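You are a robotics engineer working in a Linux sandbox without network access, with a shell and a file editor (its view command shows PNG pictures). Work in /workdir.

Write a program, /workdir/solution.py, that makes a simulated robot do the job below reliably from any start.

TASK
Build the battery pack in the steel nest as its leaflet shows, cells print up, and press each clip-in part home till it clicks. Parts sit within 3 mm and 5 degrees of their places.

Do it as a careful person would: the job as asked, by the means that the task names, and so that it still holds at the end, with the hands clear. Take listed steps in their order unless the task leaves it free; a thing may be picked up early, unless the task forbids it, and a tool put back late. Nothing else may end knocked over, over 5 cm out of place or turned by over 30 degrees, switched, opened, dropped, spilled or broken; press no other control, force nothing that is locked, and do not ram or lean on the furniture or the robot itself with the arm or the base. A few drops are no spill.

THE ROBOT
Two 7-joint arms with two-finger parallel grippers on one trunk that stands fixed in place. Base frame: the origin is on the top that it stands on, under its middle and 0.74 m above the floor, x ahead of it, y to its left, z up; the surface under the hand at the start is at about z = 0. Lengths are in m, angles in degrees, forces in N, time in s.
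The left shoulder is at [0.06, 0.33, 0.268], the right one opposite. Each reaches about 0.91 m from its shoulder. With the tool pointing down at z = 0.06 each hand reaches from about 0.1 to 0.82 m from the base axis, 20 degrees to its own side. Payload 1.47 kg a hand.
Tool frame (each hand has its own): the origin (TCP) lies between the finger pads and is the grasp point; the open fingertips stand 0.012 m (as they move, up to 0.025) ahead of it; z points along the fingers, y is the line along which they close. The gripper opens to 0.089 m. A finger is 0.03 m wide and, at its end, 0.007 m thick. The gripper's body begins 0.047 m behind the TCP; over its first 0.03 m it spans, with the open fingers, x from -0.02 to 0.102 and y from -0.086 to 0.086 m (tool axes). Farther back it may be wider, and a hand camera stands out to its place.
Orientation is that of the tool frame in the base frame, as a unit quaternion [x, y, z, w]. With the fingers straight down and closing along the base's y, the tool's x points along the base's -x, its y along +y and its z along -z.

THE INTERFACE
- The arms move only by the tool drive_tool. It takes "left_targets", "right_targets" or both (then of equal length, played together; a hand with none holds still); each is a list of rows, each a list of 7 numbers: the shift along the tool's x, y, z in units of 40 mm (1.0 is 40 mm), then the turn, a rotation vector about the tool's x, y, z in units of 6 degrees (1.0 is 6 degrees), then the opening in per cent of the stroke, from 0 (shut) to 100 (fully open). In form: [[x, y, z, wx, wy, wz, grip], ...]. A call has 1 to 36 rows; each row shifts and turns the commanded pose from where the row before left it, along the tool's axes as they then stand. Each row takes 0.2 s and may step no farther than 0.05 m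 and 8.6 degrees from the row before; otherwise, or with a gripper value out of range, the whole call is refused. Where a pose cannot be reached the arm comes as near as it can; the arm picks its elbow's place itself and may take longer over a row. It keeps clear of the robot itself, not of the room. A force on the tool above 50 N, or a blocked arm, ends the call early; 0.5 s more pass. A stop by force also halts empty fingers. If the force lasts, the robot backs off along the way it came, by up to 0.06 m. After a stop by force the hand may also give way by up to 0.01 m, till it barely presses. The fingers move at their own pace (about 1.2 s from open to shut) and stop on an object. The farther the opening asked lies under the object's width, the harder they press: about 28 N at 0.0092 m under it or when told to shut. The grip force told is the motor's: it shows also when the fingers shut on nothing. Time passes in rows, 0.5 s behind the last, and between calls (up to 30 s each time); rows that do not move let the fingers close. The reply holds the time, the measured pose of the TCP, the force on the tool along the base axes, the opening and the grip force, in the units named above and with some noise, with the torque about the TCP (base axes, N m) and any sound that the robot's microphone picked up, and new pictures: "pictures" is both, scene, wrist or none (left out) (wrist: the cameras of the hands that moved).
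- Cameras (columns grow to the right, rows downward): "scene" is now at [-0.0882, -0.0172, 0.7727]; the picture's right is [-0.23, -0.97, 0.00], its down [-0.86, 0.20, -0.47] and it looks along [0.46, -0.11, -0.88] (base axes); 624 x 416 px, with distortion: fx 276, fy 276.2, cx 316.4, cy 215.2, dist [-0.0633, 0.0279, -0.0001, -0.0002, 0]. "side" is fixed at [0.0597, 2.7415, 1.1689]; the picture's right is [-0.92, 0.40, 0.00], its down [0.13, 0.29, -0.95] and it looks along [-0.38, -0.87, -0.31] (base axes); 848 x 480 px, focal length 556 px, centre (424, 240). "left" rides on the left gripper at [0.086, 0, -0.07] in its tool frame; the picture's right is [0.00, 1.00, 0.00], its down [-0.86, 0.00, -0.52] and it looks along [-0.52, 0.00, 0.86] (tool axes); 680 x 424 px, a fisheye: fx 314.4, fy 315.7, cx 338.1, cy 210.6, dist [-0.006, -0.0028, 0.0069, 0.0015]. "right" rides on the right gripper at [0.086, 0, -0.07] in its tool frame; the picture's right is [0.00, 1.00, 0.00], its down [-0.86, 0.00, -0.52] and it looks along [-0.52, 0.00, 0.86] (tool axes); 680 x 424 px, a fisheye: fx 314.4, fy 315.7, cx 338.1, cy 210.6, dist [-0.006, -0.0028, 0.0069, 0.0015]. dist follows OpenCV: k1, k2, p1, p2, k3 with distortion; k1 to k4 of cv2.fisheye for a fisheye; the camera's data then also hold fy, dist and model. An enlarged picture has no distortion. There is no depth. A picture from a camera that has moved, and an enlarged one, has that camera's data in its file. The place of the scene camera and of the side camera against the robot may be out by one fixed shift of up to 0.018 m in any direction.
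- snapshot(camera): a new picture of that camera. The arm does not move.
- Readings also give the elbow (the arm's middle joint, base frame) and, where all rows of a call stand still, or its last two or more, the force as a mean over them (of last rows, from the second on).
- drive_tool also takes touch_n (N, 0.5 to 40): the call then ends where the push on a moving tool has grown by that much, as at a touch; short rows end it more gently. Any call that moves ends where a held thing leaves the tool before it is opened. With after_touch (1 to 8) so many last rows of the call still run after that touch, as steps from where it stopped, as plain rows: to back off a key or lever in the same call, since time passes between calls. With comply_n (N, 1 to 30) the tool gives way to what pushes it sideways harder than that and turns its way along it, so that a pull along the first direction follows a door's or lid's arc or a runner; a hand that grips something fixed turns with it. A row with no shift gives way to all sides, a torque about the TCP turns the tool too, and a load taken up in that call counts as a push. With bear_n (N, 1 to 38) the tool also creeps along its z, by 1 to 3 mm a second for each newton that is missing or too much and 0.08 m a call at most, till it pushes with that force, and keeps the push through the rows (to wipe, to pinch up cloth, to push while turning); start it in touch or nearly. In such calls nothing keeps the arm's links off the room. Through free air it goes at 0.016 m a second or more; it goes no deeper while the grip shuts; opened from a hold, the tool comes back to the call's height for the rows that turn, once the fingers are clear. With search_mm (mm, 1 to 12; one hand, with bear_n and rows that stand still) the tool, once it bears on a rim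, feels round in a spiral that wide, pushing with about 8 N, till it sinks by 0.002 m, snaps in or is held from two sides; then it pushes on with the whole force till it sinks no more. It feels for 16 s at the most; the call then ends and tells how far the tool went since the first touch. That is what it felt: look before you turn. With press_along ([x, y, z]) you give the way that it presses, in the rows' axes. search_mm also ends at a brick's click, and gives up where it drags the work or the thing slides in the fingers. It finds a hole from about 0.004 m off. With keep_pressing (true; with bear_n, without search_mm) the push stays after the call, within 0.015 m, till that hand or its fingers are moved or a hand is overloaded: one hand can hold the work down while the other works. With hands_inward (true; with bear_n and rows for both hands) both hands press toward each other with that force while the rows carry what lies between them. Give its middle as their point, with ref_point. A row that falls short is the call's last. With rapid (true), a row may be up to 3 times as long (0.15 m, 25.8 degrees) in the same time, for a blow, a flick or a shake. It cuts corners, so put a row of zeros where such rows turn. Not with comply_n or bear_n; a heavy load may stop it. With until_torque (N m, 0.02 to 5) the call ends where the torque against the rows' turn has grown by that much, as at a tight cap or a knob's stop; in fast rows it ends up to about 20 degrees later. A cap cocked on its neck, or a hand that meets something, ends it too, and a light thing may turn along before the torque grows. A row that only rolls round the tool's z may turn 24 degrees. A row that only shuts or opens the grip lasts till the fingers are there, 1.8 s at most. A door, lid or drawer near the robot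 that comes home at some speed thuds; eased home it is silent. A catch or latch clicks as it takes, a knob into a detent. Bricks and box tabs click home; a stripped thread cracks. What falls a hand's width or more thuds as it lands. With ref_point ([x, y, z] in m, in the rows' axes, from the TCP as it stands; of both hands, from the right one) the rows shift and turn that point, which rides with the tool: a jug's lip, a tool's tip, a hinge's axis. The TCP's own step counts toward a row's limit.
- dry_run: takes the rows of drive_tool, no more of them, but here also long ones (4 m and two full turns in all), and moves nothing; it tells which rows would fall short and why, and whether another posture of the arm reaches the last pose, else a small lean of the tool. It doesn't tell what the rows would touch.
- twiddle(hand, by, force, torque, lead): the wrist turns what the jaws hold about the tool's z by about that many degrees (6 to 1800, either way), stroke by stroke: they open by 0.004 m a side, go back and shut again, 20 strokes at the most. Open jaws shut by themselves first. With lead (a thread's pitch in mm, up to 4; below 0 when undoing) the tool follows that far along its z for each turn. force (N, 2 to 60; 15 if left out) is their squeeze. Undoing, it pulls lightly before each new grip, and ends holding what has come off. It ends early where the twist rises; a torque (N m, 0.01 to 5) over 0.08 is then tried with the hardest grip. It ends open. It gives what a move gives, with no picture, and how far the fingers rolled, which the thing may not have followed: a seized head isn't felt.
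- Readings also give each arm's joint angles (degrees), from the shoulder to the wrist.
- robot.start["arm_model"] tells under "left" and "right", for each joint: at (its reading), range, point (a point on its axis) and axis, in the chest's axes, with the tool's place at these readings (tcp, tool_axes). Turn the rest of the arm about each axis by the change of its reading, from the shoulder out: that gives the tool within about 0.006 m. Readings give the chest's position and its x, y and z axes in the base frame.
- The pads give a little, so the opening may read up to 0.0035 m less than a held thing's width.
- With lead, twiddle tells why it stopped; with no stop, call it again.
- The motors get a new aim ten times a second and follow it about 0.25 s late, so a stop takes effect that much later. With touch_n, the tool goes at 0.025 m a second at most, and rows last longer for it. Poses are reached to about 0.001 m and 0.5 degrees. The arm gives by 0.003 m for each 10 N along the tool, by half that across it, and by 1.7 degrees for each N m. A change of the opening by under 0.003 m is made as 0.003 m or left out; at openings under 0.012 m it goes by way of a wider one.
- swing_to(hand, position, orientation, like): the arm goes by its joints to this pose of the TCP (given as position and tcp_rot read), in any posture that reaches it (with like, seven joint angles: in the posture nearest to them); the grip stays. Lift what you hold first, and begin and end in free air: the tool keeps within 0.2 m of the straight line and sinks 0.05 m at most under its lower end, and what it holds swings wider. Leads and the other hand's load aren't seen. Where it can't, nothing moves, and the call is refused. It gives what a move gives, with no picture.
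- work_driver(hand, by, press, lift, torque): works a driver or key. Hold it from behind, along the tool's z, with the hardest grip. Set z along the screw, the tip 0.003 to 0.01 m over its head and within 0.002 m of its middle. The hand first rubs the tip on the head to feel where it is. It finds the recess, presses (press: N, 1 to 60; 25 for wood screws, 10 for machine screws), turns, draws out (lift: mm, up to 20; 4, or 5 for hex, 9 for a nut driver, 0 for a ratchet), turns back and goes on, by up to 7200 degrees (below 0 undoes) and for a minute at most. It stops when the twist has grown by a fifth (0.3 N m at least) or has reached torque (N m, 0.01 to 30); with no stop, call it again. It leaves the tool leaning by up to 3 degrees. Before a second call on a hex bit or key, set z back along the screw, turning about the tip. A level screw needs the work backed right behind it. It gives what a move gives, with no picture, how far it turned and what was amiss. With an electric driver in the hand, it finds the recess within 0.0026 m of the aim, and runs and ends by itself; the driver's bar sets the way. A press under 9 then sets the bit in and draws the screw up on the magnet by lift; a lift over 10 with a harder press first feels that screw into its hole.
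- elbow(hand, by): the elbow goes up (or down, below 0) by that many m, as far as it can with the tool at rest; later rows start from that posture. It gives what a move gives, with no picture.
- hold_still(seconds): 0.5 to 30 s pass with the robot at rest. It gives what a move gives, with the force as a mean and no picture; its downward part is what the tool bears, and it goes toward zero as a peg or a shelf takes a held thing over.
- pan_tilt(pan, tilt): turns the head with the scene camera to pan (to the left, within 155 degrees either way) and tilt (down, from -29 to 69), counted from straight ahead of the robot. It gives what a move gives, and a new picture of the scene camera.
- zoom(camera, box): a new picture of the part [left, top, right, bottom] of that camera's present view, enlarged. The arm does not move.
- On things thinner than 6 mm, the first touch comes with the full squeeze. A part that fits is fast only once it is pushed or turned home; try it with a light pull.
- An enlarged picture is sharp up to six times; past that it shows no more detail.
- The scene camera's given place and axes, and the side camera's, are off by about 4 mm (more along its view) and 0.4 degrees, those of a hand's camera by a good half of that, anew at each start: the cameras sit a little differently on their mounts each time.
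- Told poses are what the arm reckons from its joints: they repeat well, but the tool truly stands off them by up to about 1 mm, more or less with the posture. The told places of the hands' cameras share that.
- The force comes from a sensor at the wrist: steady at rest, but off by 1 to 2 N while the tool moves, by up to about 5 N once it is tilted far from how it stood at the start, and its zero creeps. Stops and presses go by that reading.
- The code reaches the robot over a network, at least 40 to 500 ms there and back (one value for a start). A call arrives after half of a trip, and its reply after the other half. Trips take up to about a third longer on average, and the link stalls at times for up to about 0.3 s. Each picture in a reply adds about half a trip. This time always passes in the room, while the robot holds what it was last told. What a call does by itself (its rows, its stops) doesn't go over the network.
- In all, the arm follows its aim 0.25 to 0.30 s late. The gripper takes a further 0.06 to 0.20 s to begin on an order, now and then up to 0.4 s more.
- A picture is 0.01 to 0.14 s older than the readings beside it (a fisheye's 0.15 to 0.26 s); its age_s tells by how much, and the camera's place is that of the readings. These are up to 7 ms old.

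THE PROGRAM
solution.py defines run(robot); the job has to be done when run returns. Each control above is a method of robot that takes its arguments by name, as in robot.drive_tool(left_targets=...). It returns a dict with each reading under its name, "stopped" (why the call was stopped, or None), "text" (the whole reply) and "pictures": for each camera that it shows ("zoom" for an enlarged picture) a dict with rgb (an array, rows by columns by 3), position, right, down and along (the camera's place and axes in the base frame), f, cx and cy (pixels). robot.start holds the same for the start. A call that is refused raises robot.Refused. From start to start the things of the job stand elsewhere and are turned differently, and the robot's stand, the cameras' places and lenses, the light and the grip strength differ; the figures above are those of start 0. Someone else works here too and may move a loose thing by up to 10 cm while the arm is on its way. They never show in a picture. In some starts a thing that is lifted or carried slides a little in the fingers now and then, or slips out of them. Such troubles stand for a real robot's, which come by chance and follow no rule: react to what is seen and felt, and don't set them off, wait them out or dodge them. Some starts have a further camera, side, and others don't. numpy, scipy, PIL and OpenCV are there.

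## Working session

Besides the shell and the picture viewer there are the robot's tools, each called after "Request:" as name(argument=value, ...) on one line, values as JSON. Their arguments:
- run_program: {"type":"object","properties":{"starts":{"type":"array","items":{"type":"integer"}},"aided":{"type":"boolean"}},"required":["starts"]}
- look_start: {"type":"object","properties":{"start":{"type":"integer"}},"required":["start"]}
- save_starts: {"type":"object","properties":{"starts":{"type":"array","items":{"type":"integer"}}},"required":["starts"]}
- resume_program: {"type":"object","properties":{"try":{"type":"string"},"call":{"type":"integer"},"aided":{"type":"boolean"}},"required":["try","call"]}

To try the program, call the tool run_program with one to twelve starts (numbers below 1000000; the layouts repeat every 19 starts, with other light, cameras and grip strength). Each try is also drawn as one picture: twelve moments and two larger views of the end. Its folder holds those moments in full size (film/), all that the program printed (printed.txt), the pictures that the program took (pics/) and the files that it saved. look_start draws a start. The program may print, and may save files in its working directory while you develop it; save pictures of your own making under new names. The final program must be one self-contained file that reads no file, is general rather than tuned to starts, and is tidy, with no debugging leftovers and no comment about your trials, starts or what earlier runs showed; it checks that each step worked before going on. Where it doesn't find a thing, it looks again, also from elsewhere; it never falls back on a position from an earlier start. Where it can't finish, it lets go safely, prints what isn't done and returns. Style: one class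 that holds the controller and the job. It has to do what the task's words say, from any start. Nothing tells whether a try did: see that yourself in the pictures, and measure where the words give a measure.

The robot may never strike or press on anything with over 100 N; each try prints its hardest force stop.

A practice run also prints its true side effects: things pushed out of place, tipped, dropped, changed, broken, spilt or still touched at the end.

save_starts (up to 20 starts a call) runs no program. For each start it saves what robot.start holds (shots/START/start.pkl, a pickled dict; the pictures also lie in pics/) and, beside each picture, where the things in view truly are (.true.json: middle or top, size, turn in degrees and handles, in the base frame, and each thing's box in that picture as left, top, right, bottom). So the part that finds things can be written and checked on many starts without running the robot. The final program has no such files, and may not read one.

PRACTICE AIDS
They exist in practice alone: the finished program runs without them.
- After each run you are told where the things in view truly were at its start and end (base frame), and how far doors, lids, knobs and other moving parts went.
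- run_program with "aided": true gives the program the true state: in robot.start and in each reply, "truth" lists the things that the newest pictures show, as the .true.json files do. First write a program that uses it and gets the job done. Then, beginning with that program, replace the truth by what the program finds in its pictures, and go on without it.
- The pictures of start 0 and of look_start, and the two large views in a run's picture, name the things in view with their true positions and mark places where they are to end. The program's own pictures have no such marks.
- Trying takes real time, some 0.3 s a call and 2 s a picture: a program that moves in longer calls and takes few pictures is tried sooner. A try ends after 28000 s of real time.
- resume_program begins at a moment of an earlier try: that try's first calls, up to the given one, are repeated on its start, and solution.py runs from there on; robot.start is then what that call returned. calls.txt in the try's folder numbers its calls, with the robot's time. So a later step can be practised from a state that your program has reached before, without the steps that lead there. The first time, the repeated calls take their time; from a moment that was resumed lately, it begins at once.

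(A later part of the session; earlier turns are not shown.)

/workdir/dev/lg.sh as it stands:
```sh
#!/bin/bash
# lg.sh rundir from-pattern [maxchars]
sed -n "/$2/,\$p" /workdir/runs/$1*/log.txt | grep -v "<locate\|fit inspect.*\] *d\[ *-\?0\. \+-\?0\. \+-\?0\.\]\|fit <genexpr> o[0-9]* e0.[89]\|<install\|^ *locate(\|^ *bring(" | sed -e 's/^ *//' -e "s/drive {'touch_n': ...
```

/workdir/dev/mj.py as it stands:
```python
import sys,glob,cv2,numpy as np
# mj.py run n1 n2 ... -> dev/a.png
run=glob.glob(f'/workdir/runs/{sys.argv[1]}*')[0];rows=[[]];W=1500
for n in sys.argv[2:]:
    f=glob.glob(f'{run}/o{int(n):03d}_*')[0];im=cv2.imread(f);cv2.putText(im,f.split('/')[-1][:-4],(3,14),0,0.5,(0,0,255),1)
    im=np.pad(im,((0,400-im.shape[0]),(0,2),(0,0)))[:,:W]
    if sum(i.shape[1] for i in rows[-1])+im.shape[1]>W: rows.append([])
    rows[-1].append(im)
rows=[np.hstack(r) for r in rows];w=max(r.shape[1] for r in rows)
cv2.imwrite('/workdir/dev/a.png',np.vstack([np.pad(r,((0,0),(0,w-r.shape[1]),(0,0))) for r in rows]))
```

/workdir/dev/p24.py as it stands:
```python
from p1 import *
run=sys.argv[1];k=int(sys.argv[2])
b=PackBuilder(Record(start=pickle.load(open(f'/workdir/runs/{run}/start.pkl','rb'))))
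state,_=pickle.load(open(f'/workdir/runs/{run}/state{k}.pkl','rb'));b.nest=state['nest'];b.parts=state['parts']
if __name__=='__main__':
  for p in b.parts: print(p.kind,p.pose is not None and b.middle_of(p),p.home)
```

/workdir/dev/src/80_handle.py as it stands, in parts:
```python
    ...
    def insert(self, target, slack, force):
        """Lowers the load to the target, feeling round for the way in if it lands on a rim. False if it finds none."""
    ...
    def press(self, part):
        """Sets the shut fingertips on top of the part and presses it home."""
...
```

```bash
cd /workdir/dev; ls ../runs | tail -30; for s in 58 59 57; do echo == $s; ./lg.sh 022_start$s "^install(fuse" 3500; done; cat v.txt
```

```text
017_start52
017_start54
017_start55
018_start55
019_start25
019_start28
019_start55
020_start28
020_start55
021_start27
022_start57
022_start58
022_start59
022_start62
022_start63
022_start65
022_start66
022_start69
022_start70
022_start72
022_start74
022_start75
023_start59
024_start59
025_start59
026_start59
027_start59
028_start62
029_start65
030_start65
== 58
install(fuse) @683 t1466
identify o100 e0.81 c0.97 ev0.74 st4 [219.4 83.4 4.2]r[95.8 -48.2 95.8] mk-0.0
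best_plan(fuse) -> right rough cost13.0 w19.0 lean0/0 tip[-1.5 0. 9.2]
pick(fuse) @691 t1482
#692 drive {} p[346. -314.7 105.3] F[-0.7 -0.3 -0.3] gap26.1 g0 
fit pick o101 e0.89 c0.33 ev0.82 st0 [218.9 83.6 2.7]r[95.7 -47.4 95.7] d[0.2 0.6 0.2]
#699 t2.5 p[347.1 -304.1 33.] F[-0.5 -0.3 0.1] gap26.1 g0 TOUCH 
feel(right) -> 2.73
#701 drive {} p[345.7 -304.1 33.3] F[-0.3 -0.4 0.] gap18.3 g18 
<measure_load -> True [0. -9.2 22.5]r[-69.3 69.3 69.3]
<measure_load -> True [0. -9.2 22.5]r[-69.3 69.3 69.3]
#707 t4 p[388.8 -139.2 33.4] F[-0.6 -0.3 0.2] gap18.3 g18 TOUCH 
feel(right) -> 1.80
identify o102 e0.88 c0.99 ev0.81 st3 [50. 118.2 2.9]r[-123.9 -7.3 -123.5] mk-0.0
best_plan(fuse) -> right holder cost9.3 w19.0 lean60/30 tip[11.5 0. 9.2]
pick(fuse) @718 t1530
#719 drive {} p[388.5 -150.3 106.4] F[-0.5 -0.4 -0.2] gap26.1 g0 
fit pick o103 e0.83 c1.00 ev0.69 st1 [49.7 118.6 3.2]r[-123.9 -7.4 -123.6] d[0.4 0.3 0.8]
#727 t2.5 p[391.9 -158.8 33.5] F[-0.2 -0.5 0.2] gap26.1 g0 TOUCH 
feel(right) -> 1.72
#729 drive {} p[391.6 -158.9 33.4] F[-0.3 -0.4 0.1] gap18.8 g16 
<measure_load -> True [-5.6 -0. 37.1]r[172.6 -0.2 -49.8]
fit sight o105 e0.88 c1.00 ev1.16 st0 [250.1 25.5 0.9]r[-0. -0. 0.1] d[0.5 -0.1 0.9]
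<measure_load -> True [-5.3 0. 36.7]r[173. -0.4 -49.1]
#742 t11 p[295.6 -305.8 37.4] F[-0.4 0. 0.5] gap18.8 g16 TOUCH 
feel(right) -> 1.38
identify o107 e0.85 c1.00 ev0.48 st0 [249.6 25.5 0.9]r[-3.4 -0. -180.] mk-0.0
best_plan(fuse) -> right SEAT cost3.1 w19.0 lean10/10 tip[11.2 0. 14.8]
pick(fuse) @753 t1606
#754 drive {} p[326.3 -351.8 107.] F[-0.4 -0.1 -0.2] gap25.5 g0 
fit pick o108 e0.74 c0.99 ev0.38 st2 [249.7 25.3 1.5]r[-0.7 0. -179.9] d[-0.1 0.2 0.6]
#762 t2.5 p[295.3 -322.2 46.4] F[-0.3 -0.2 -0.2] gap25.5 g0 
#764 drive {} p[295.7 -322.3 47.3] F[-0.5 -0.5 -0.2] gap18.8 g16 
<measure_load -> True [-15. 0. 38.1]r[179.4 0.3 12.]
fit sight o110 e0.83 c0.77 ev2.02 st1 [-0.6 0.7 15.8]r[-0. 0.1 -0.3] d[0.7 0.6 0.8]
<measure_load -> True [-14.9 0.1 38.1]r[179.4 0.3 11.8]
#776 t11 p[270. -105.9 81.2] F[0.2 0.4 -0.2] gap19.1 g17 TOUCH 
feel(right) -> 4.53
inspect(fuse) @778 t1662
fit inspect o113 e0.54 c0.72 ev0.24 st10 [41. 1.1 31.3]r[-1.5 -8.8 -0.6] d[1.1 -2. 1.7]
<inspect -> None [2. 1.2 1.7]r[-1.1 -8.8 -0.6] off2.4,2.2
press(fuse) @787 t1673
#791 t3.0 p[269.9 -109.3 85.8] F[-0.8 0.2 0.4] gap0.0 g22 TOUCH 
feel(right) -> 8.28
#792 drive {} p[270.2 -109.2 85.6] F[-2.1 0.9 4.2] gap0.0 g22 
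#793 drive {} p[270.5 -107.5 85.1] F[-1.8 0.9 6.9] gap0.0 g22 
#794 drive {} p[270.6 -107.9 85.] F[-1.5 2.3 9.1] gap0.0 g22 
#795 drive {} p[270.7 -107.8 84.8] F[-1.2 3. 12.5] gap0.0 g22 
#796 drive {} p[270.6 -107.6 83.8] F[-0.3 3.7 14.] gap0.0 g21 
#797 drive {} p[270.7 -107.4 83.4] F[-1.3 3.8 17.6] gap0.0 g22 
#798 drive {} p[270.7 -106.6 82.8] F[-3.6 5.3 21.9] gap0.0 g22 
#799 drive {} p[270.5 -106.6 82.7] F[-1.4 7.1 22.6] gap0.0 g22 
#800 drive {} p[270.6 -106.3 82.4] F[-2.6 6.3 26.7] gap0.0 g21 
#801 drive {} p[270.8 -106.3 82.] F[-3.3 8.8 30.] gap0.0 g22 
#802 drive {} p[270.7 -105.9 81.5] F[-3.2 9.7 33.5] gap0.0 g22 
#803 drive {} p[270.7 -105.7 81.3] F[-3.2 9.7 37.3] gap0.0 g22 
#804 drive {} p[270.6 -105.8 81.2] F[-3.3 10. 41.3] gap0.0 g22 
#805 drive {} p[270.5 -105.8 81.2] F[-2.5 11.2 42.3] gap0.0 g22 
#806 drive {} p[270.5 -105.8 81.1] F[-3.3 10.8 44.7] gap0.0 g22 
#807 drive {} p[270.4 -105.8 81.] F[-2.6 12.2 46.] gap0.0 g22 
inspect(fuse) @809 == 59
install(fuse) @577 t1250
identify o081 e0.75 c0.99 ev0.68 st1 [28.6 -75.8 2.5]r[-78.4 -61.5 -80.3] mk-0.0
best_plan(fuse) -> right rough cost13.1 w19.0 lean0/0 tip[-1.6 -0. 9.2]
pick(fuse) @585 t1268
#586 drive {} p[192.6 -98.2 104.7] F[0.4 0.3 0.] gap25.6 g0 
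fit pick o082 e0.89 c0.99 ev0.73 st0 [28. -76.5 2.8]r[-79.9 -61.9 -79.7] d[-0.7 0.6 0.3]
#593 t2.5 p[202. -109.6 32.7] F[0.1 0. 0.2] gap25.6 g0 TOUCH 
feel(right) -> 2.97
#595 drive {} p[202.9 -110.5 33.3] F[0.1 -0.1 0.] gap18.9 g16 
<measure_load -> True [-9.2 0. 22.5]r[0. 90. -0.]
<measure_load -> True [-9.2 0. 22.5]r[0. 90. -0.]
#601 t4 p[210.4 63.4 33.2] F[0.3 0.1 0.3] gap18.9 g16 TOUCH 
feel(right) -> 2.23
identify o083 e0.80 c1.00 ev0.75 st4 [-140.7 -67.9 3.3]r[-80.6 60.6 81.] mk-0.0
best_plan(fuse) -> right holder cost9.1 w19.0 lean60/30 tip[-11.5 0. 9.2]
pick(fuse) @612 t1320
#613 drive {} p[184.6 34. 97.4] F[0.3 -0.1 -0.1] gap26.2 g0 
fit pick o084 e0.85 c0.76 ev0.73 st1 [-141. -68.1 3.2]r[-81. 61.1 80.7] d[-0.2 0.2 0.7]
#620 t2.5 p[230.9 70.1 33.4] F[0.2 0.3 -0.1] gap26.2 g0 TOUCH 
feel(right) -> 2.31
#622 drive {} p[230.8 69.2 33.4] F[-0.1 0.1 0.1] gap18.9 g16 
<measure_load -> True [-6. -0.1 38.8]r[-0.1 -146.6 0.]
fit sight o086 e0.88 c1.00 ev1.15 st1 [250.4 25.7 1.1]r[-0. -0.1 0.2] d[0.7 -0.4 1.1]
<measure_load -> True [-4.9 -0. 37.8]r[-0.6 -147.9 0.7]
#635 t11 p[295.8 -306. 37.2] F[-1.1 2.4 3.4] gap18.9 g17 
identify o088 e0.85 c1.00 ev0.49 st0 [249.3 25.8 1.]r[-8.1 0.2 -179.7] mk-0.0
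best_plan(fuse) -> right SEAT cost3.1 w19.0 lean10/10 tip[11.2 0. 14.8]
pick(fuse) @646 t1387
#647 drive {} p[325.5 -356.4 103.4] F[-0.1 0.1 -0.3] gap25.9 g0 
fit pick o089 e0.60 c0.96 ev0.27 st0 [251.5 26. 0.5]r[0. -0. -179.8] d[0.2 -1.3 -0.4]
#655 t2.5 p[296.1 -324.4 45.1] F[0.6 -0.1 -0.1] gap25.9 g0 
#657 drive {} p[295.9 -324.3 45.1] F[0.1 0. -0.2] gap19.2 g16 
fit <genexpr> o090 e0.74 c1.00 ev0.48 st6 [251.8 25.6 32.1]r[-4. -1.6 179.4] d[0.3 -0.6 -0.8]
<measure_load -> True [-14.8 0.2 37.9]r[177.9 1.5 18.7]
fit sight o091 e0.81 c0.76 ev1.83 st1 [0.6 1.6 15.5]r[-0. 0. 0.2] d[1.6 -0.6 0.5]
fit <genexpr> o092 e0.75 c1.00 ev0.48 st1 [38.8 1.1 71.6]r[0.8 -1.4 179.4] d[0.1 0. -0.1]
<measure_load -> True [-14.4 0.3 37.5]r[177.3 1.5 19.]
#669 t11 p[271.2 -111.4 80.4] F[0.2 -0.1 0.7] gap19.2 g16 TOUCH 
feel(right) -> 4.57
inspect(fuse) @671 t1438
fit inspect o094 e0.49 c0.00 ev0.15 st2 [39.3 -0.8 28.3]r[0.4 -3.4 -0.] d[-0.8 -0.3 -1.3]
<inspect -> None LOST
spot(fuse) -> False None
survey([fuse]) @684 t1454
spot(fuse) -> True [29.4 -0.2 50.]r[112.4 7.8 -130.8]
<survey -> []
identify o095 e0.79 c0.96 ev0.67 st4 [30. -0.6 48.8]r[112.9 8.8 -131.3] mk-0.0
best_plan(fuse) -> right holder cost7.9 w19.0 lean51/30 tip[-10.3 0. 7.]
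pick(fuse) @717 t1502
#718 drive {} p[291.6 -127.6 147.] F[-0.1 -0.5 -0.2] gap25.6 g0 
fit pick o096 e0.87 c0.99 ev0.44 st2 [30.9 -0.7 48.8]r[113. 8.4 -131.2] d[-0.1 -0.8 1.4]
#725 t2.5 p[265.7 -87.4 79.8] F[0.3 -0.2 0.5] gap25.6 g0 TOUCH 
feel(right) -> 1.61
#727 drive {} p[265.4 -85.9 80.8] F[0. 0. 0.1] gap19.2 g16 
fit <genexpr> o097 e0.74 c0.99 ev0.34 st1 [31.2 -1.2 79.]r[112.8 8.9 -131.2] d[-0.1 -0.1 0.6]
<measure_load -> True [3.9 -0.1 36.5]r[-174.3 -0.3 -44.7]
#732 drive {} p[262.7 -232.3 113.6] F[0.1 0. 0.] gap13.4 g0 stopped in row 26 (right hand): the held thing left the tool; the commanded pose is now the measured one 
fit sight o098 e0.74 c0.99 ev1.32 st1 [250.2 26.9 0.7]r[-0. -0. 0.2] d[1.9 -0.2 0.7]
fit <genexpr> o099 e0.11 c0.00 ev-0.11 st0 [249.2 -30.2 34.4== 57
install(fuse) @489 t1139
identify o071 e0.83 c0.68 ev0.80 st4 [265.6 143.2 3.3]r[125.1 -6.3 123.8] mk-0.0
best_plan(fuse) -> right holder cost11.3 w19.0 lean55/35 tip[2.8 0. 13.3]
pick(fuse) @497 t1158
#498 drive {} p[416.5 -366.8 105.9] F[-0.2 0.5 0.5] gap26.0 g0 
fit pick o072 e0.87 c1.00 ev0.77 st1 [265.5 143. 3.1]r[124.5 -6.1 124.3] d[-0.2 0.1 0.7]
#505 t2.5 p[409.8 -378.2 27.9] F[0.4 -1.8 -0.7] gap26.0 g0 TOUCH 
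feel(right) -> 3.16
#507 drive {} p[409.9 -378.1 27.9] F[0.4 -1.4 -0.5] gap18.9 g16 
fit <genexpr> o073 e0.76 c1.00 ev0.55 st2 [266.5 142.8 33.9]r[126. -6.2 122.8] d[-0.2 -0.3 -0.7]
<measure_load -> True [4.5 -0.2 36.8]r[170.8 -0.5 -56.7]
fit sight o074 e0.89 c1.00 ev1.22 st0 [249.7 25.6 0.9]r[-0. -0. -0.1] d[0.6 0.3 0.9]
<measure_load -> True [4.9 -0.1 36.4]r[170.5 -0.9 -57.2]
#519 t11 p[296.4 -310.8 40.1] F[-1.6 1. 8.3] gap18.9 g16 
identify o076 e0.83 c0.99 ev0.47 st0 [250. 26.2 0.7]r[0.1 -3.9 -0.1] mk-0.0
best_plan(fuse) -> right SEAT cost3.1 w19.0 lean10/10 tip[-11.2 0. 14.8]
pick(fuse) @530 t1230
#531 drive {} p[324.5 -351.8 106.7] F[0.2 0.6 0.5] gap26.0 g0 
fit pick o077 e0.61 c0.93 ev0.27 st1 [249.6 26.4 -0.1]r[-0. -0.1 -0.3] d[0.2 -0.2 -0.7]
#539 t2.5 p[296.8 -322. 45.3] F[-0.2 -0.1 0.] gap26.0 g0 
#541 drive {} p[296.6 -322. 45.3] F[-0.5 0.1 0.] gap18.9 g16 
<measure_load -> True [-14.8 -0.3 36.]r[0.9 170.1 0.6]
fit sight o079 e0.83 c0.69 ev1.87 st1 [-0.1 1.1 15.7]r[-0. 0.1 -0.] d[1.1 0.1 0.7]
<measure_load -> True [-14.8 -0.3 36.]r[1.2 170.2 0.5]
#553 t11 p[271.9 -110.4 79.6] F[-0.4 -0.3 0.8] gap18.9 g16 TOUCH 
feel(right) -> 4.73
inspect(fuse) @555 t1290
fit inspect o082 e0.77 c0.82 ev0.52 st7 [39.4 0.6 34.7]r[0.1 -1.7 -0.6] d[0.6 -0.4 5.1]
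<inspect -> None [0.4 0.6 5.1]r[0.1 -1.6 -0.6] off0.8,5.2
press(fuse) @564 t1304
#568 t3.0 p[270.6 -109.1 85.4] F[-0.2 0.2 1.1] gap0.0 g20 TOUCH 
feel(right) -> 7.77
#569 drive {} p[270.8 -108.6 85.2] F[-1.3 -0.5 5.3] gap0.0 g22 
#570 drive {} p[270.7 -108. 85.1] F[-0.9 -0.1 8.7] gap0.0 g22 
#571 drive {} p[270.8 -108.7 84.2] F[-1. -0.3 11.1] gap0.0 g22 
#572 drive {} p[270.5 -109.4 81.6] F[-1.4 -0.1 10.8] gap0.0 g22 ['heard: snap']
inspect(fuse) @574 t1331
fit inspect o084 e0.76 c0.83 ev0.44 st1 [39.4 0.7 31.1]r[0.3 -0.7 -1.1] d[0.7 -0.4 1.5]
<inspect -> None [0.4 0.7 1.6]r[0.3 -0.7 -1.1] off0.9,1.6
install(cover) @583 t1342
identify o085 e0.97 c0.97 ev1.71 st2 [-172. 167.4 0.3]r[0.4 0.2 -120.4] mk-0.0
best_plan(cover) -> right SEAT cost0.5 w53.9 lean0/0 tip[-0. 0. 23.8]
pick(cover) @591 t1357
#592 drive {} p[439.2 121.6 181.] F[-0.6 1. 0.6] gap60.5 g0 
fit pick o086 e0.97 c0.96 ev1.49 st2 [-172.8 167.6 0.8]r[0.3 0.2 -120.5] d[0.3 0.7 0.8]
#599 t2.5 p[438.5 92.3 51.8] F[-0.2 0.3 0.5] gap60.5 g0 
#601 drive {} p[438.8 92.6 53.4] F[0. 0.6 2.3] gap54.0 g17 
<measure_load -> True [-0.9 -0.1 45.2]r[0.1 180. 0.3]
fit sight o088 e0.78 c0.55 ev0.98 st1 [-0.2 0.9 15.8]r[0.1 0.1 0.1] d[0.9 0.2 0.8]
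<measure_load -> True [-1. -0.1 45.3]r[0.1 180. 0.3]
#613 t4 p[271.1 -78.9 81.] F[0.1 0.3 -0.1] gap54.0 g16 
#614 t4 p[271.5 -78.7 77.4] F[-0.3 0.2 1.5] gap54.0 g16 TOUCH 
feel(right) -> 1.74
inspect(cover) @616 t1412
fit inspect o091 e0.96 c0.98 ev1.63 st1 [-0. 0.3 24.5]r[0.3 0.1 0.] d[0.3 0. 1.7]
<inspect -> None [-0. 0.3 1.7]r[0.3 0.1 0.] off0.3,2.0
press(cover) @625 t1424
#629 t3.0 p[270.9 -79.5 86.6] F[-0.1 0.2 1.] gap0.0 g22 TOUCH 
feel(right) -> 4.31
#630 drive {} p[271.2 -79.2 86.4] F[-1.2 -1.3 5.6] gap0.0 g22 
#631 drive {} p[271.2 -79.1 86.3] F[-0.6 -1.4 9.2] gap0.0 g22 
#632 drivprint(robot.start['stopped'],b.tool(h),robot.start['right_torque']); show('pushed')
b.set_opening(h,26); show('opened')
for k in range(3):
    b.drive(h,[shifted(b.aim[h],8*Z)],8); show(f'up{k}')
```

```bash
cd /workdir/dev; grep -n "install(" ../runs/022_start62/log.txt; ./lg.sh 022_start62 "^install(spacer" 9000 | tail -n +18 | cut -c1-150 | head -60; cat p25.py
```

```text
22:install(chassis) @52 t220
45:install(protection board) @93 t305
80:install(cell) @154 t448
103:install(spacer pad) @195 t527
138:install(cell) @257 t651
#234 drive {} p[405.7 -216.8 33.3] F[-1. -0.6 2.9] gap30.4 g6 
<measure_load -> True [0.2 -0.1 25.6]r[0.1 179.8 0.]
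fit sight o033 e0.75 c0.91 ev0.92 st0 [0.8 0.5 15.7]r[-0. -0. 0.1] d[0.5 -0.8 0.7]
<measure_load -> True [0.5 -0.1 25.2]r[-0.1 180. 0.2]
#246 t4 p[270.8 -253.1 66.7] F[0. -0.6 0.9] gap30.4 g7 TOUCH 
feel(right) -> 1.42
inspect(spacer pad) @248 t638
fit inspect o036 e0.92 c0.99 ev0.46 st1 [-27.3 0.4 34.]r[-0. -0.1 0.2] d[0.4 -0.7 1.2]
<inspect -> None [0.7 0.4 1.2]r[-0. -0.1 0.2] off0.9,1.2
install(cell) @257 t651
identify o037 e0.88 c0.91 ev0.87 st1 [177.3 -96. -0.6]r[7.1 5.9 -78.5] mk1.0
best_plan(cell) -> right SEAT cost3.0 w35.9 lean12/20 tip[9.2 0. 5.9]
pick(cell) @266 t669
#267 drive {} p[174.8 -501.1 108.7] F[0.7 -1.2 -0.5] gap42.9 g0 
fit pick o038 e0.09 c0.00 ev-0.30 st2 [174.7 -93.1 -0.8]r[7.1 5.9 -77.8] d[2.9 2.6 0.8]
<pick -> False
identify o039 e0.26 c0.27 ev-0.04 st2 [150.6 -123. 24.3]r[104.9 125.5 -36.9] mk-0.0
identify o040 e0.24 c0.25 ev-0.05 st2 [151.8 -122.6 5.4]r[119.3 -132.7 5.3] mk-0.0
spot(cell) -> False [160.8 -161. 31.2]r[-125.7 -18.1 -125.9]
identify o041 e0.87 c0.87 ev0.84 st2 [150.5 -182.3 -7.5]r[-0.5 0.3 -81.6] mk1.0
#299 dry: "row 1: the arm would meet the robot's body; short by 0.006 m and 8.0 d"
#300 dry: "row 1: the arm would meet the robot's body; short by 0.003 m and 5.0 d"
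#301 dry: "row 1: the arm would meet the robot's body; short by 0.023 m and 7.0 d"
best_plan(cell) -> right rough cost10.1 w55.0 lean40/40 tip[-9. 2.4 10.5]
pick(cell) @304 t736
#305 dry: "row 28: the arm would meet the robot's body; short by 0.006 m and 0.0 "
#306 dry: "row 1: the arm would meet the robot's body; short by 0.01 m and 14.0 d"
#309 dry: "row 28: the arm would meet the robot's body; short by 0.053 m and 0.0 "
#312 dry: "row 9: the arm would meet the robot's body; short by 0.005 m and 0.0 d"
travel(right) -> False
<pick -> False
identify o042 e0.87 c0.92 ev0.82 st6 [151. -182.1 -6.9]r[-0.2 0. -81.6] mk1.0
#324 dry: "row 1: the arm would meet the robot's body; short by 0.021 m and 21.0 "
#325 dry: "row 1: the arm would meet the robot's body; short by 0.02 m and 19.0 d"
#326 dry: "row 1: the arm would meet the robot's body; short by 0.005 m and 6.0 d"
#329 dry: "row 1: the arm would meet the robot's body; short by 0.023 m and 19.0 "
#330 dry: "row 1: the arm would meet the robot's body; short by 0.09 m and 98.0 d"
best_plan(cell) -> right SEAT cost10.2 w35.9 lean55/55 tip[-4.8 0. 15.5]
pick(cell) @331 t782
#333 dry: "row 28: the arm would meet the robot's body; short by 0.003 m and 0.0 "
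#334 dry: "row 1: the arm would meet the robot's body; short by 0.002 m and 3.0 d"
travel(right) -> False
<pick -> False
identify o043 e0.89 c0.91 ev0.84 st11 [150.6 -181.9 -7.7]r[-0.2 -0.3 -81.5] mk1.0
#345 dry: "row 1: the arm would meet the robot's body; short by 0.018 m and 5.0 d"
#346 dry: "row 1: the arm would meet the robot's body; short by 0.008 m and 11.0 "
#347 dry: "row 1: the arm would meet the robot's body; short by 0.005 m and 6.0 d"
#350 dry: "row 1: the arm would meet the robot's body; short by 0.014 m and 5.0 d"
#351 dry: 'row 1: joint 2, 7 at its end (1 is at the shoulder); short by 0.033 m '
best_plan(cell) -> right rough cost10.0 w55.0 lean40/40 tip[-9. 2.4 10.5]
pick(cell) @353 t812
#354 dry: "row 29: the arm would meet the robot's body; short by 0.047 m and 0.0 "
#355 dry: "row 1: the arm would meet the robot's body; short by 0.02 m and 24.0 d"
#358 dry: "row 27: the arm would meet the robot's body; short by 0.006 m and 0.0 "
#361 dry: "row 9: the arm would meet the robot's body; short by 0.005 m and 0.0 d"
travel(right) -> False
<pick -> False
identify o044 e0.88 c0.92 ev0.84 st7 [151. -182.2 -6.9]r[-0.3 0.1 -81.5] mk1.0
#373 dry: "row 1: the arm would meet the robot's body; short by 0.021 m and 20.0 "
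#374 dry: "row 1: the arm would meet the robot's body; short by 0.019 m and 19.0 "
import sys;sys.argv[1:]=['022_start65','2']
from p24 import *
p=b.parts[2];b.parts[4].pose=None;p.pose=b.nest@pose((111.9,-250.6,-8),4.2*Z)
pl=b.best_plan(p);print(pl and (pl.hand,pl.rough,pl.costs[0].round(1),pl.width,angle_between(pl.grasp[:3,2],-Z).round(),b.leeway(pl.hand,carry(pl.grasp,hand_points(pl.width+7))).round(),pl.joints.round()))
```

```bash
cd /workdir/dev; ./lg.sh 022_start66 "^install(prot" 2600 | cut -c1-150; echo; echo ==58;  ./lg.sh 022_start58 "^install(tab" 3300 | cut -c1-150
```

```text
install(protection board) @134 t383
identify o019 e0.90 c0.80 ev2.36 st4 [159.5 176.8 8.]r[0.1 -0.1 0.1] mk-0.0
best_plan(protection board) -> right SEAT cost2.6 w40.8 lean0/0 tip[0. 0. -2.1]
pick(protection board) @142 t399
#143 drive {} p[467.3 -503.4 108.6] F[0.9 0.1 -0.3] gap47.7 g0 
fit pick o020 e0.91 c0.87 ev2.11 st4 [160.2 177. 8.5]r[0. 0. 0.1] d[0.3 -0.7 1.9]
#150 t2.5 p[447.1 -539.1 36.7] F[1.1 -0.4 -0.2] gap47.7 g0 
#152 drive {} p[447.4 -539.3 35.6] F[0.9 0.1 0.2] gap40.9 g17 
<measure_load -> True [-0.8 -0. 20.]r[0.1 180. 0.]
fit sight o022 e0.71 c0.99 ev1.03 st3 [-0.9 -0.2 17.3]r[-0. -0.1 0.1] d[-0.2 0.9 2.3]
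<measure_load -> True [-0.7 -0. 19.9]r[0.1 179.9 0.]
#164 t4 p[270.6 -425.5 58.3] F[0.5 0.6 0.1] gap40.9 g16 TOUCH 
feel(right) -> 3.17
inspect(protection board) @166 t446
fit inspect o025 e0.19 c0.37 ev-0.46 st2 [48.7 1.4 27.8]r[1.3 -2.2 1.2] d[1.4 -0.7 1.6]
<inspect -> None LOST
spot(protection board) -> True [149.4 2.5 7.]r[19.6 -1.5 -1.6]
identify o026 e0.89 c0.80 ev2.20 st5 [149.4 1.1 7.2]r[19.8 0.1 -1.4] mk-0.0
best_plan(protection board) -> right SEAT cost4.2 w27.6 lean20/0 tip[-2. 0. 3.]
pick(protection board) @187 t478
#188 drive {} p[237.3 -549. 111.2] F[0.8 0.5 0.5] gap34.8 g0 
fit pick o027 e0.91 c0.59 ev2.39 st0 [149.2 1.4 7.6]r[19.7 0.2 -1.5] d[0.3 0.2 0.5]
#195 t2.5 p[263.3 -527.3 40.1] F[0.4 -0.1 0.5] gap34.8 g0 
#197 drive {} p[262.8 -526.9 40.3] F[0.5 0.1 1.5] gap27.6 g16 
<measure_load -> True [1.1 0. 27.2]r[180. -0.4 0.]
fit sight o029 e0.82 c1.00 ev0.78 st0 [-0.3 -0.2 15.6]r[0. 0. 0.] d[-0.2 0.3 0.6]
<measure_load -> True [1.1 0. 27.2]r[179.9 -0.5 0.]
#209 t4 p[270.6 -426.2 64.1] F[0.4 0.3 0.8] gap27.6 g16 TOUCH 
feel(right) -> 3.44
inspect(protection board) @211 t524
fit inspect o032 e0.83 c0.70 ev2.19 st1 [48.3 0.3 28.]r[0.1 0. -0.2] d[0.3 -0.3 1.8]
<inspect -> None [0.3 0.4 1.8]r[0.1 0. -0.2] off0.6,1.8
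press(protection board) @220 t537
#224 t3.0 p[270.3 -418.5 69.8] F[0.7 0.1 0.7] gap0.0 g22 TOUCH 
feel(right) -> 4.12
#225 drive {} p[270.9 -418.5 69.7] F[-1.4 0.6 5.8] gap0.0 g23 
#226 drive {} p[271. -418.8 69.5] F[-2.7 1.5 10.9] gap0.0 g22 
#227 drive {} p[271. -418.8 69.4] F[-3.5 1.4 15.2] gap0.0 g22 
#228 drive {} p[271.1 -419.3 69.4] F[-2.1 5.1 19.7] gap0.0 g22 
#229 drive {} p[271. -418.7 68.6] F[-2.4 2.7 22.3] gap0.0 g22 
#230 drive {} p[271. -418.7 68.5] F[-4. 2.3 25.7] gap0.0 g22 
#231 drive {} p[270.9 -418.6 68.5] F[-2.7 1.9 29.] gap0.0 g22 
#232 drive {} p[270.5 -418.9 67.9] F[-3.3 0.8 33.1] gap0.0 g22 ['heard: snap']
inspect(protection board) @234 t576
fit inspect o034 e0.84 c0.70 ev2.22 st0 [48.6 0.

==58
install(tab bridge) @397 t876
identify o058 e0.82 c1.00 ev0.94 st1 [200.4 -13.3 5.5]r[58.9 -75.9 58.6] mk0.9
best_plan(tab bridge) -> right rough cost8.9 w29.0 lean20/20 tip[2.4 0. 17.1]
pick(tab bridge) @406 t913
#407 drive {} p[263. -242. 103.3] F[-0.6 -0.1 0.4] gap36.0 g0 
fit pick o059 e0.81 c1.00 ev0.84 st4 [200.1 -13.1 5.9]r[59.1 -75.9 58.6] d[0.2 0.3 0.8]
#414 t2.5 p[248.2 -278.1 36.2] F[-0.7 -0.3 0.7] gap36.0 g0 TOUCH 
feel(right) -> 2.39
#416 drive {} p[247.1 -277.3 38.3] F[-0.4 -0.4 0.5] gap28.1 g18 
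<measure_load -> True [16.9 -0. 20.2]r[-103.2 0. 147.4]
<measure_load -> True [16.9 -0. 20.2]r[-103.2 0. 147.4]
#422 t4 p[389.9 -141.6 38.2] F[-0.8 -0.3 0.8] gap28.1 g19 TOUCH 
feel(right) -> 1.73
identify o060 e0.84 c1.00 ev0.99 st4 [70.2 122.1 6.4]r[12.5 -90.2 12.3] mk1.0
best_plan(tab bridge) -> right SEAT cost5.8 w28.0 lean55/35 tip[9.1 0. 14.2]
pick(tab bridge) @433 t965
#434 drive {} p[356.4 -118. 104.3] F[-0.4 -0.1 0.4] gap35.1 g0 
fit pick o061 e0.82 c1.00 ev0.86 st0 [70.5 121.8 5.4]r[12.4 -89.5 12.4] d[-0.2 -0.3 0.3]
#441 t2.5 p[382.9 -117.6 34.4] F[-0.4 0.2 0.9] gap35.1 g0 TOUCH 
feel(right) -> 2.40
#443 drive {} p[381.8 -117.7 35.2] F[-0.6 0.1 0.7] gap28.1 g18 
fit <genexpr> o062 e0.64 c0.94 ev0.56 st0 [70.7 122.3 36.2]r[12.5 -89.8 12.5] d[0.2 -0.3 0.1]
<measure_load -> True [1. -0.1 40.9]r[-171.6 0.2 54.]
fit sight o063 e0.84 c0.77 ev1.70 st0 [-0.7 -0. 15.6]r[-0. 0.1 0.4] d[-0. 0.7 0.6]
fit <genexpr> o064 e0.79 c0.63 ev0.67 st6 [25.2 -0.5 56.5]r[-0.1 -7.5 0.2] d[0. -3.2 -0.5]
<measure_load -> True [4.2 -0.2 39.1]r[-167.1 0.4 66.1]
<bring -> False
put_away() @452 t1004
fit <genexpr> o065 e0.69 c0.88 ev0.65 st5 [-142.6 -62. 23.8]r[-4.5 4.3 89.9] d[-2.4 -0.2 -1.]
<measure_load -> True [3. -0. 41.6]r[-170.4 0.1 57.7]
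fit <genexpr> o066 e0.63 c0.80 ev0.55 st0 [-143. -60.7 20.8]r[0.8 -0.8 90.1] d[-0.3 -0. -0.1]
<measure_load -> True [3. -0. 41.6]r[-170.4 0. 57.6]
#463 t4 p[233.4 62.9 43.] F[-0.6 0.1 0.9] gap28.1 g18 TOUCH 
feel(right) -> 1.48
identify o067 e0.88 c0.88 ev0.89 st0 [-142.7 -59.1 0.6]r[-0.2 0.2 90.] mk1.0
best_plan(tab bridge) -> right SEAT cost1.3 w28.0 lean5/5 tip[10.1 0. 10.4]
pick(tab bridge) @474 t1051
#475 drive {} p[189.2 30. 110.7] F[-0.4 -0.3 0.5] gap34.8 g0 
fit pick o068 e0.92 c0.75 ev0.95 st1 [-142.6 -58.9 0.7]r[0. -0. 90.] d[0.2 -0.1 0.7]
#482 t2.5 p[219. 62.7 42.] F[-0.2 -0.1 0.5] gap34.8 g0 
#484 drive {} p[219.1 62.8 42.2] F[-0.3 0. 0.7] gap28.1 g16 
<measure_load -> True [11.3 0. 33.5]r[0.2 -174.8 0.2]
fit sight o070 e0.76 c0.85 ev2.25 st1 [0.7 0.6 14.6]r[-0. 0.2 0.2] d[0.6 -0.7 -0.4]
fit <genexpr> o071 e0.74 c0.69 ev0.71 st0 [21.9 -54.6 74.5]r[0.1 0.5 0.3] d[0. 0.2 -0.]
<measure_load -> True [11.4 0. 33.6]r[0.1 -174.3 0.2]
#496 t4 p[270.5 -111.2 66.5] F[-0.5 -0.1 1.3] gap28.1 g15 TOUCH 
feel(right) -> 3.02
inspect(tab bridge) @498 t1098
fit inspect o073 e0.53 c0.81 ev0.33 st6 [20.7 0.1 25.]r[-0.3 6.5 0.] d[0.1 1.7 2.2]
<inspect -> None LOST
spot(tab bridge) -> True [22.1 0.6 24.5]r[-2.6 -0.1 0.4]
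identify o074 e0.75 c0.69 ev0.82 st1 [22.8 0.4 49.6]r[180. 0.3 -0.4] mk-0.0
best_plan(tab bridge) -> right stand cost7.8 w28.0 lean40/50 tip[8. 0. 11.4]
pick(tab bridge) @519 t1137
#520 drive {} p[272.9 -141.4 134.] F[-0.1 -0.2 0.] gap35.7 g0 
fit pick o075 e0.68 c0.57 ev0.51 st0 [23.2 0.6 49.5]r[180. 0.3 
```

```bash
cd /workdir/dev; python mj.py 022_start58 73 74; ./lg.sh 022_start58 "^install(tab" 9000 | tail -n +60 | grep "^identify\|best_plan\|inspect\|snap\|install" | cut -c1-150 | head -24;  for s in 70 72; do echo == $s; ./lg.sh 022_start$s "^install(term" 12000 | grep -B7 -A3 "LOST" | cut -c1-150 | head -14; done
```

```text
identify o080 e0.85 c1.00 ev0.98 st1 [59.9 126.6 5.9]r[70.1 -69.7 69.3] mk-0.0
identify o081 e0.86 c1.00 ev1.00 st5 [59.7 126.4 5.9]r[69.9 -69.4 69.3] mk1.0
best_plan(tab bridge) -> right SEAT cost7.4 w28.0 lean20/70 tip[0.8 0. 20.4]
inspect(tab bridge) @588 t1282
fit inspect o087 e0.86 c0.76 ev0.75 st1 [22.4 -0.5 24.9]r[-0. 0.4 -0.2] d[-0.5 -0. 2.1]
<inspect -> None [0. -0.5 2.1]r[-0. 0.4 -0.2] off0.5,2.1
#604 drive {} p[270.5 -101.3 78.3] F[-2.5 -2.6 11.7] gap0.0 g22 ['heard: snap']
inspect(tab bridge) @606 t1313
fit inspect o089 e0.76 c0.69 ev0.61 st0 [22.6 0. 23.4]r[0.4 -1.2 0.] d[0. -0.3 0.6]
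<inspect -> None [0.3 0. 0.6]r[0.4 -1.2 0.] off0.3,0.8
install(terminal block) @615 t1325
identify o090 e0.87 c0.91 ev0.93 st1 [302. 128.1 -0.1]r[30.1 -70.1 22.2] mk-0.0
identify o091 e0.90 c0.93 ev1.13 st1 [301.8 128. -0.]r[30. -69.8 22.1] mk1.0
best_plan(terminal block) -> right SEAT cost2.8 w22.0 lean32/45 tip[3.3 0. 17.3]
inspect(terminal block) @652 t1404
fit inspect o097 e0.69 c0.96 ev0.94 st1 [55.8 0.2 29.5]r[0.4 -0.1 -0.4] d[0.2 0.2 1.9]
<inspect -> None [-0.2 0.2 1.9]r[0.4 -0.1 -0.4] off0.4,2.0
#672 drive {} p[270.5 -134.8 93.1] F[-1.9 -4.9 27.2] gap0.0 g23 ['heard: snap']
inspect(terminal block) @674 t1453
fit inspect o099 e0.82 c0.98 ev1.10 st1 [55. 0.1 28.1]r[0.3 1.2 -0.6] d[0.1 1. 0.5]
<inspect -> None [-1. 0.1 0.5]r[0.3 1.2 -0.6] off1.1,0.7
install(fuse) @683 t1466
identify o100 e0.81 c0.97 ev0.74 st4 [219.4 83.4 4.2]r[95.8 -48.2 95.8] mk-0.0
best_plan(fuse) -> right rough cost13.0 w19.0 lean0/0 tip[-1.5 0. 9.2]
== 70
<measure_load -> True [8. 0.4 36.8]r[-166.4 0. 67.6]
#608 t4 p[271.8 -154.8 71.7] F[0.2 0. 0.1] gap22.1 g16 TOUCH 
feel(right) -> 5.09
#611 t4 p[271.1 -157.2 70.9] F[0. 0.4 -0.3] gap22.1 g16 TOUCH 
feel(right) -> 4.27
inspect(terminal block) @613 t1341
fit inspect o086 e0.16 c0.75 ev-0.30 st0 [55.2 0.1 27.9]r[-0.2 1.5 1.1] d[0.1 0.8 0.3]
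<inspect -> None LOST
spot(terminal block) -> False [39.9 2. 39.7]r[2.1 83.4 3.6]
identify o087 e0.88 c0.98 ev1.27 st0 [65. 3.1 39.5]r[12.6 -78.8 10.3] mk1.0
best_plan(terminal block) -> right SEAT cost3.0 w22.0 lean35/45 tip[6.2 0. 14.5]
== 72
fit sight o075 e0.83 c0.83 ev1.12 st1 [-1.3 0.3 16.]r[-0. 0. 0.1] d[0.3 1.3 1.]
fit <genexpr> o076 e0.76 c0.96 ev0.62 st0 [56.9 0.5 56.6]r[0.1 -1.8 0.2] d[-0.1 -0.9 -0.1]
<measure_load -> True [7.6 0.4 37.7]r[-167. -0.1 66.3]
#560 t4 p[271.3 -355.3 71.6] F[1.2 -0.5 1.] gap22.1 g16 TOUCH 
feel(right) -> 4.41
inspect(terminal block) @562 t1253
fit inspect o078 e0.26 c0.14 ev-0.07 st1 [56.5 0. 26.1]r[0.5 -2.2 0.3] d[0. -0.5 -1.5]
<inspect -> None LOST
spot(terminal block) -> False [114.9 -39.4 10.2]r[-42.4 77.7 42.9]
identify o079 e0.92 c0.86 ev1.25 st0 [114.8 -39.8 6.8]r[-94.1 -49. -94.1] mk1.0
best_plan(terminal block) -> right SEAT cost3.4 w22.0 lean50/40 tip[6.6 0. 15.4]
```

View /workdir/dev/a.png

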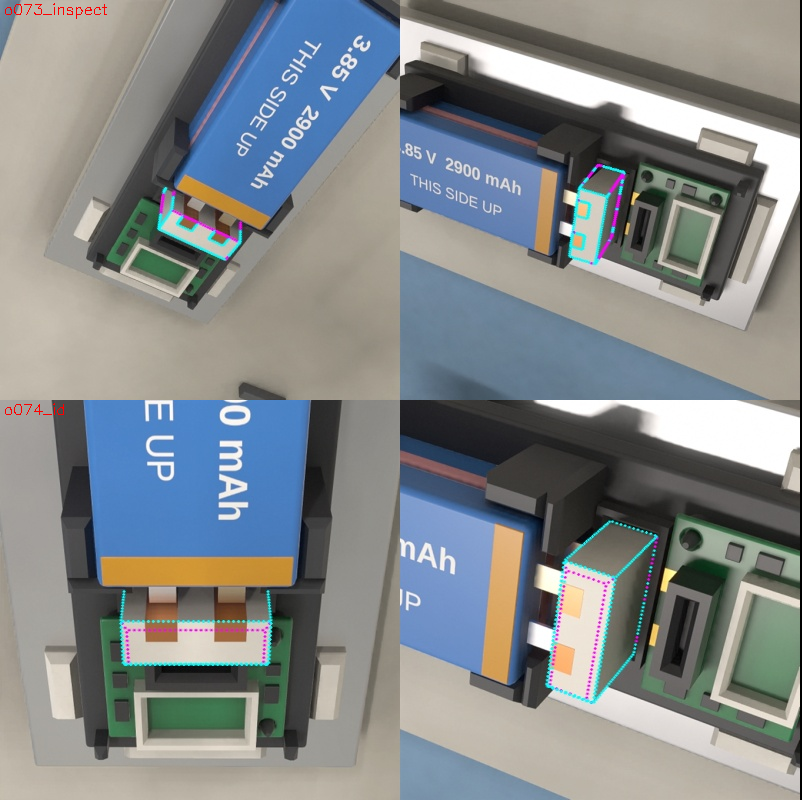

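```bash
cd /workdir/dev; df -h /workdir | tail -1; cat > st1.py <<'E'
import glob,re,sys,collections
res=collections.defaultdict(list)
for f in sorted(sum([glob.glob(f'/workdir/runs/{p}*/log.txt') for p in sys.argv[1:]],[])):
    L=[l.strip() for l in open(f)]
    lean=None
    for i,l in enumerate(L):
        m=re.match(r'best_plan\((.*)\) -> \w+ (\w+) .*lean\d+/(\d+)',l)
        if m: lean=m[3];j0=i;mode=m[2]
        m=re.match(r'inspect\((.*)\) @',l)
        if m and not any('press(' in x for x in L[j0:i]):
            fe=[];k=i-1
            while k>j0 and 'measure_load' not in L[k]:
                q=re.match(r'feel\(\w+\) -> ([\d.]+)',L[k])
                if q: fe.insert(0,round(float(q[1])-1.5,1))
                k-=1
            out=next((x for x in L[i:] if x.startswith('<inspect')),'')
            res[m[1]].append(f"{f.split('start')[1][:2]}:l{lean}{fe}{'LOST' if 'LOST' in out else out.rpartition('off')[2]}".replace(' ',''))
for k,v in res.items():
    if k in('cell','spacer pad','chassis'): v=[x for x in v if 'LOST' in x or x.count(',')>1]
    print(k,' '.join(v))
E
python st1.py 017 022
```

```text
/dev/vda        252G  3.3G   78G   5% /
chassis 
protection board 39:l0[-0.0]0.5,1.7 41:l0[0.4]0.9,1.7 42:l0[0.1]0.7,1.7 45:l0[0.4]0.7,1.7 47:l0[3.6,-0.0]0.4,1.6 48:l0[0.8]0.8,1.7 49:l0[0.5]0.5,1.7 52:l0[0.2]0.8,1.6 54:l0[-0.0]0.5,1.6 55:l0[0.2]0.8,1.8 57:l0[0.0]0.9,1.7 58:l0[0.5]0.7,1.7 59:l0[0.1]0.6,1.6 62:l0[0.6]0.9,1.8 63:l0[-0.5]0.6,1.6 65:l0[0.4]0.4,1.7 66:l0[1.7]LOST 66:l0[1.9]0.6,1.8 69:l0[0.5]0.9,1.6 70:l0[0.3]0.8,1.6 72:l0[0.2]0.8,1.7 74:l0[0.2]0.9,1.6 75:l0[-0.3]0.5,1.7
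cell 
spacer pad 39:l0[8.7,-0.4]0.3,1.3
tab bridge 39:l5[-0.0]1.0,2.0 41:l40[0.4]1.1,1.9 42:l70[-1.3]0.7,1.7 45:l5[-0.0]1.4,2.0 47:l5[-0.0]0.6,2.3 48:l40[0.2]1.6,1.8 49:l40[0.5]0.9,2.0 52:l30[0.3]1.1,1.7 54:l35[0.8]0.8,1.7 57:l40[0.3]0.3,2.0 58:l5[1.5]LOST 58:l70[]0.5,2.1 59:l5[-0.4]0.9,1.9 63:l45[0.3]1.2,1.5 66:l40[0.3]1.0,1.9 69:l30[16.1,1.4]0.8,1.5 70:l5[-0.2]0.4,2.2 72:l70[-0.8]0.7,1.9 74:l10[0.4]0.9,2.0 75:l65[0.5]0.8,2.0
terminal block 39:l45[-0.2]0.3,1.8 41:l50[0.3]0.6,1.8 42:l0[-0.2]0.9,1.7 45:l60[0.2]0.9,1.7 47:l50[0.7]0.4,1.8 48:l45[0.4]0.8,1.8 49:l0[-0.6]0.6,1.8 52:l50[0.4]0.8,2.1 54:l0[0.5]0.8,1.5 57:l40[0.1]1.0,1.9 58:l45[0.1]0.4,2.0 59:l50[0.2]0.9,1.8 63:l35[-0.0]0.7,1.4 66:l50[0.4]0.7,1.7 69:l50[0.2]0.9,1.6 70:l45[3.6,2.8]LOST 70:l45[0.4]0.9,2.0 72:l40[2.9]LOST 72:l40[0.1]1.0,1.8 74:l55[0.9]0.3,1.8 75:l40[-0.1]0.8,1.4
fuse 39:l10[4.8]LOST 41:l10[2.8]0.4,5.9 42:l10[2.8]1.2,6.9 45:l10[3.5]2.4,6.4 47:l10[5.2]0.7,7.5 48:l10[3.8]1.4,7.1 49:l5[4.5]0.6,6.8 52:l5[4.5]0.8,7.4 54:l10[2.4]LOST 54:l10[3.6]1.9,8.3 57:l10[3.2]0.8,5.2 58:l10[3.0]2.4,2.2 59:l10[3.1]LOST 59:l5[2.5]1.5,6.3 63:l0[3.4]1.1,4.5 66:l10[3.3]1.1,6.1 69:l10[4.2]0.6,5.8 70:l10[1.8]0.6,4.7 72:l15[4.0]1.4,6.2 74:l10[3.7]0.5,5.7 75:l15[4.6]0.7,6.5
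cover 41:l5[8.4]0.9,2.1 45:l0[0.2]1.1,2.1 47:l0[-0.1]0.5,1.4 48:l0[0.5]1.0,2.0 49:l0[-0.3]0.6,1.5 54:l0[0.2]0.7,2.0 57:l0[0.2]0.3,2.0 59:l0[0.6]0.5,2.1 63:l0[0.4]0.8,1.1 66:l0[0.2]0.7,1.6 69:l0[0.2]0.4,1.4 70:l0[0.2]0.9,1.6 72:l5[-0.0]0.7,1.6 74:l0[-0.2]0.8,1.6 75:l0[-0.3]0.7,1.6
terminal cap 41:l0[3.8]1.0,2.3 45:l35[0.2]0.7,1.8 47:l50[5.5,-0.1]0.6,1.9 48:l0[4.0]0.6,1.9 49:l20[0.8]1.0,2.0 54:l0[3.5]0.9,3.8 57:l0[2.5]0.8,2.0 59:l0[5.3,1.8]0.7,2.0 63:l35[3.6]0.7,1.6 66:l50[6.2,3.9]0.6,1.9 69:l0[4.6]0.5,2.4 70:l0[2.8]0.5,2.3 72:l0[2.4]1.1,2.5 74:l25[0.4]0.5,2.0 75:l10[0.6]0.8,1.8
```

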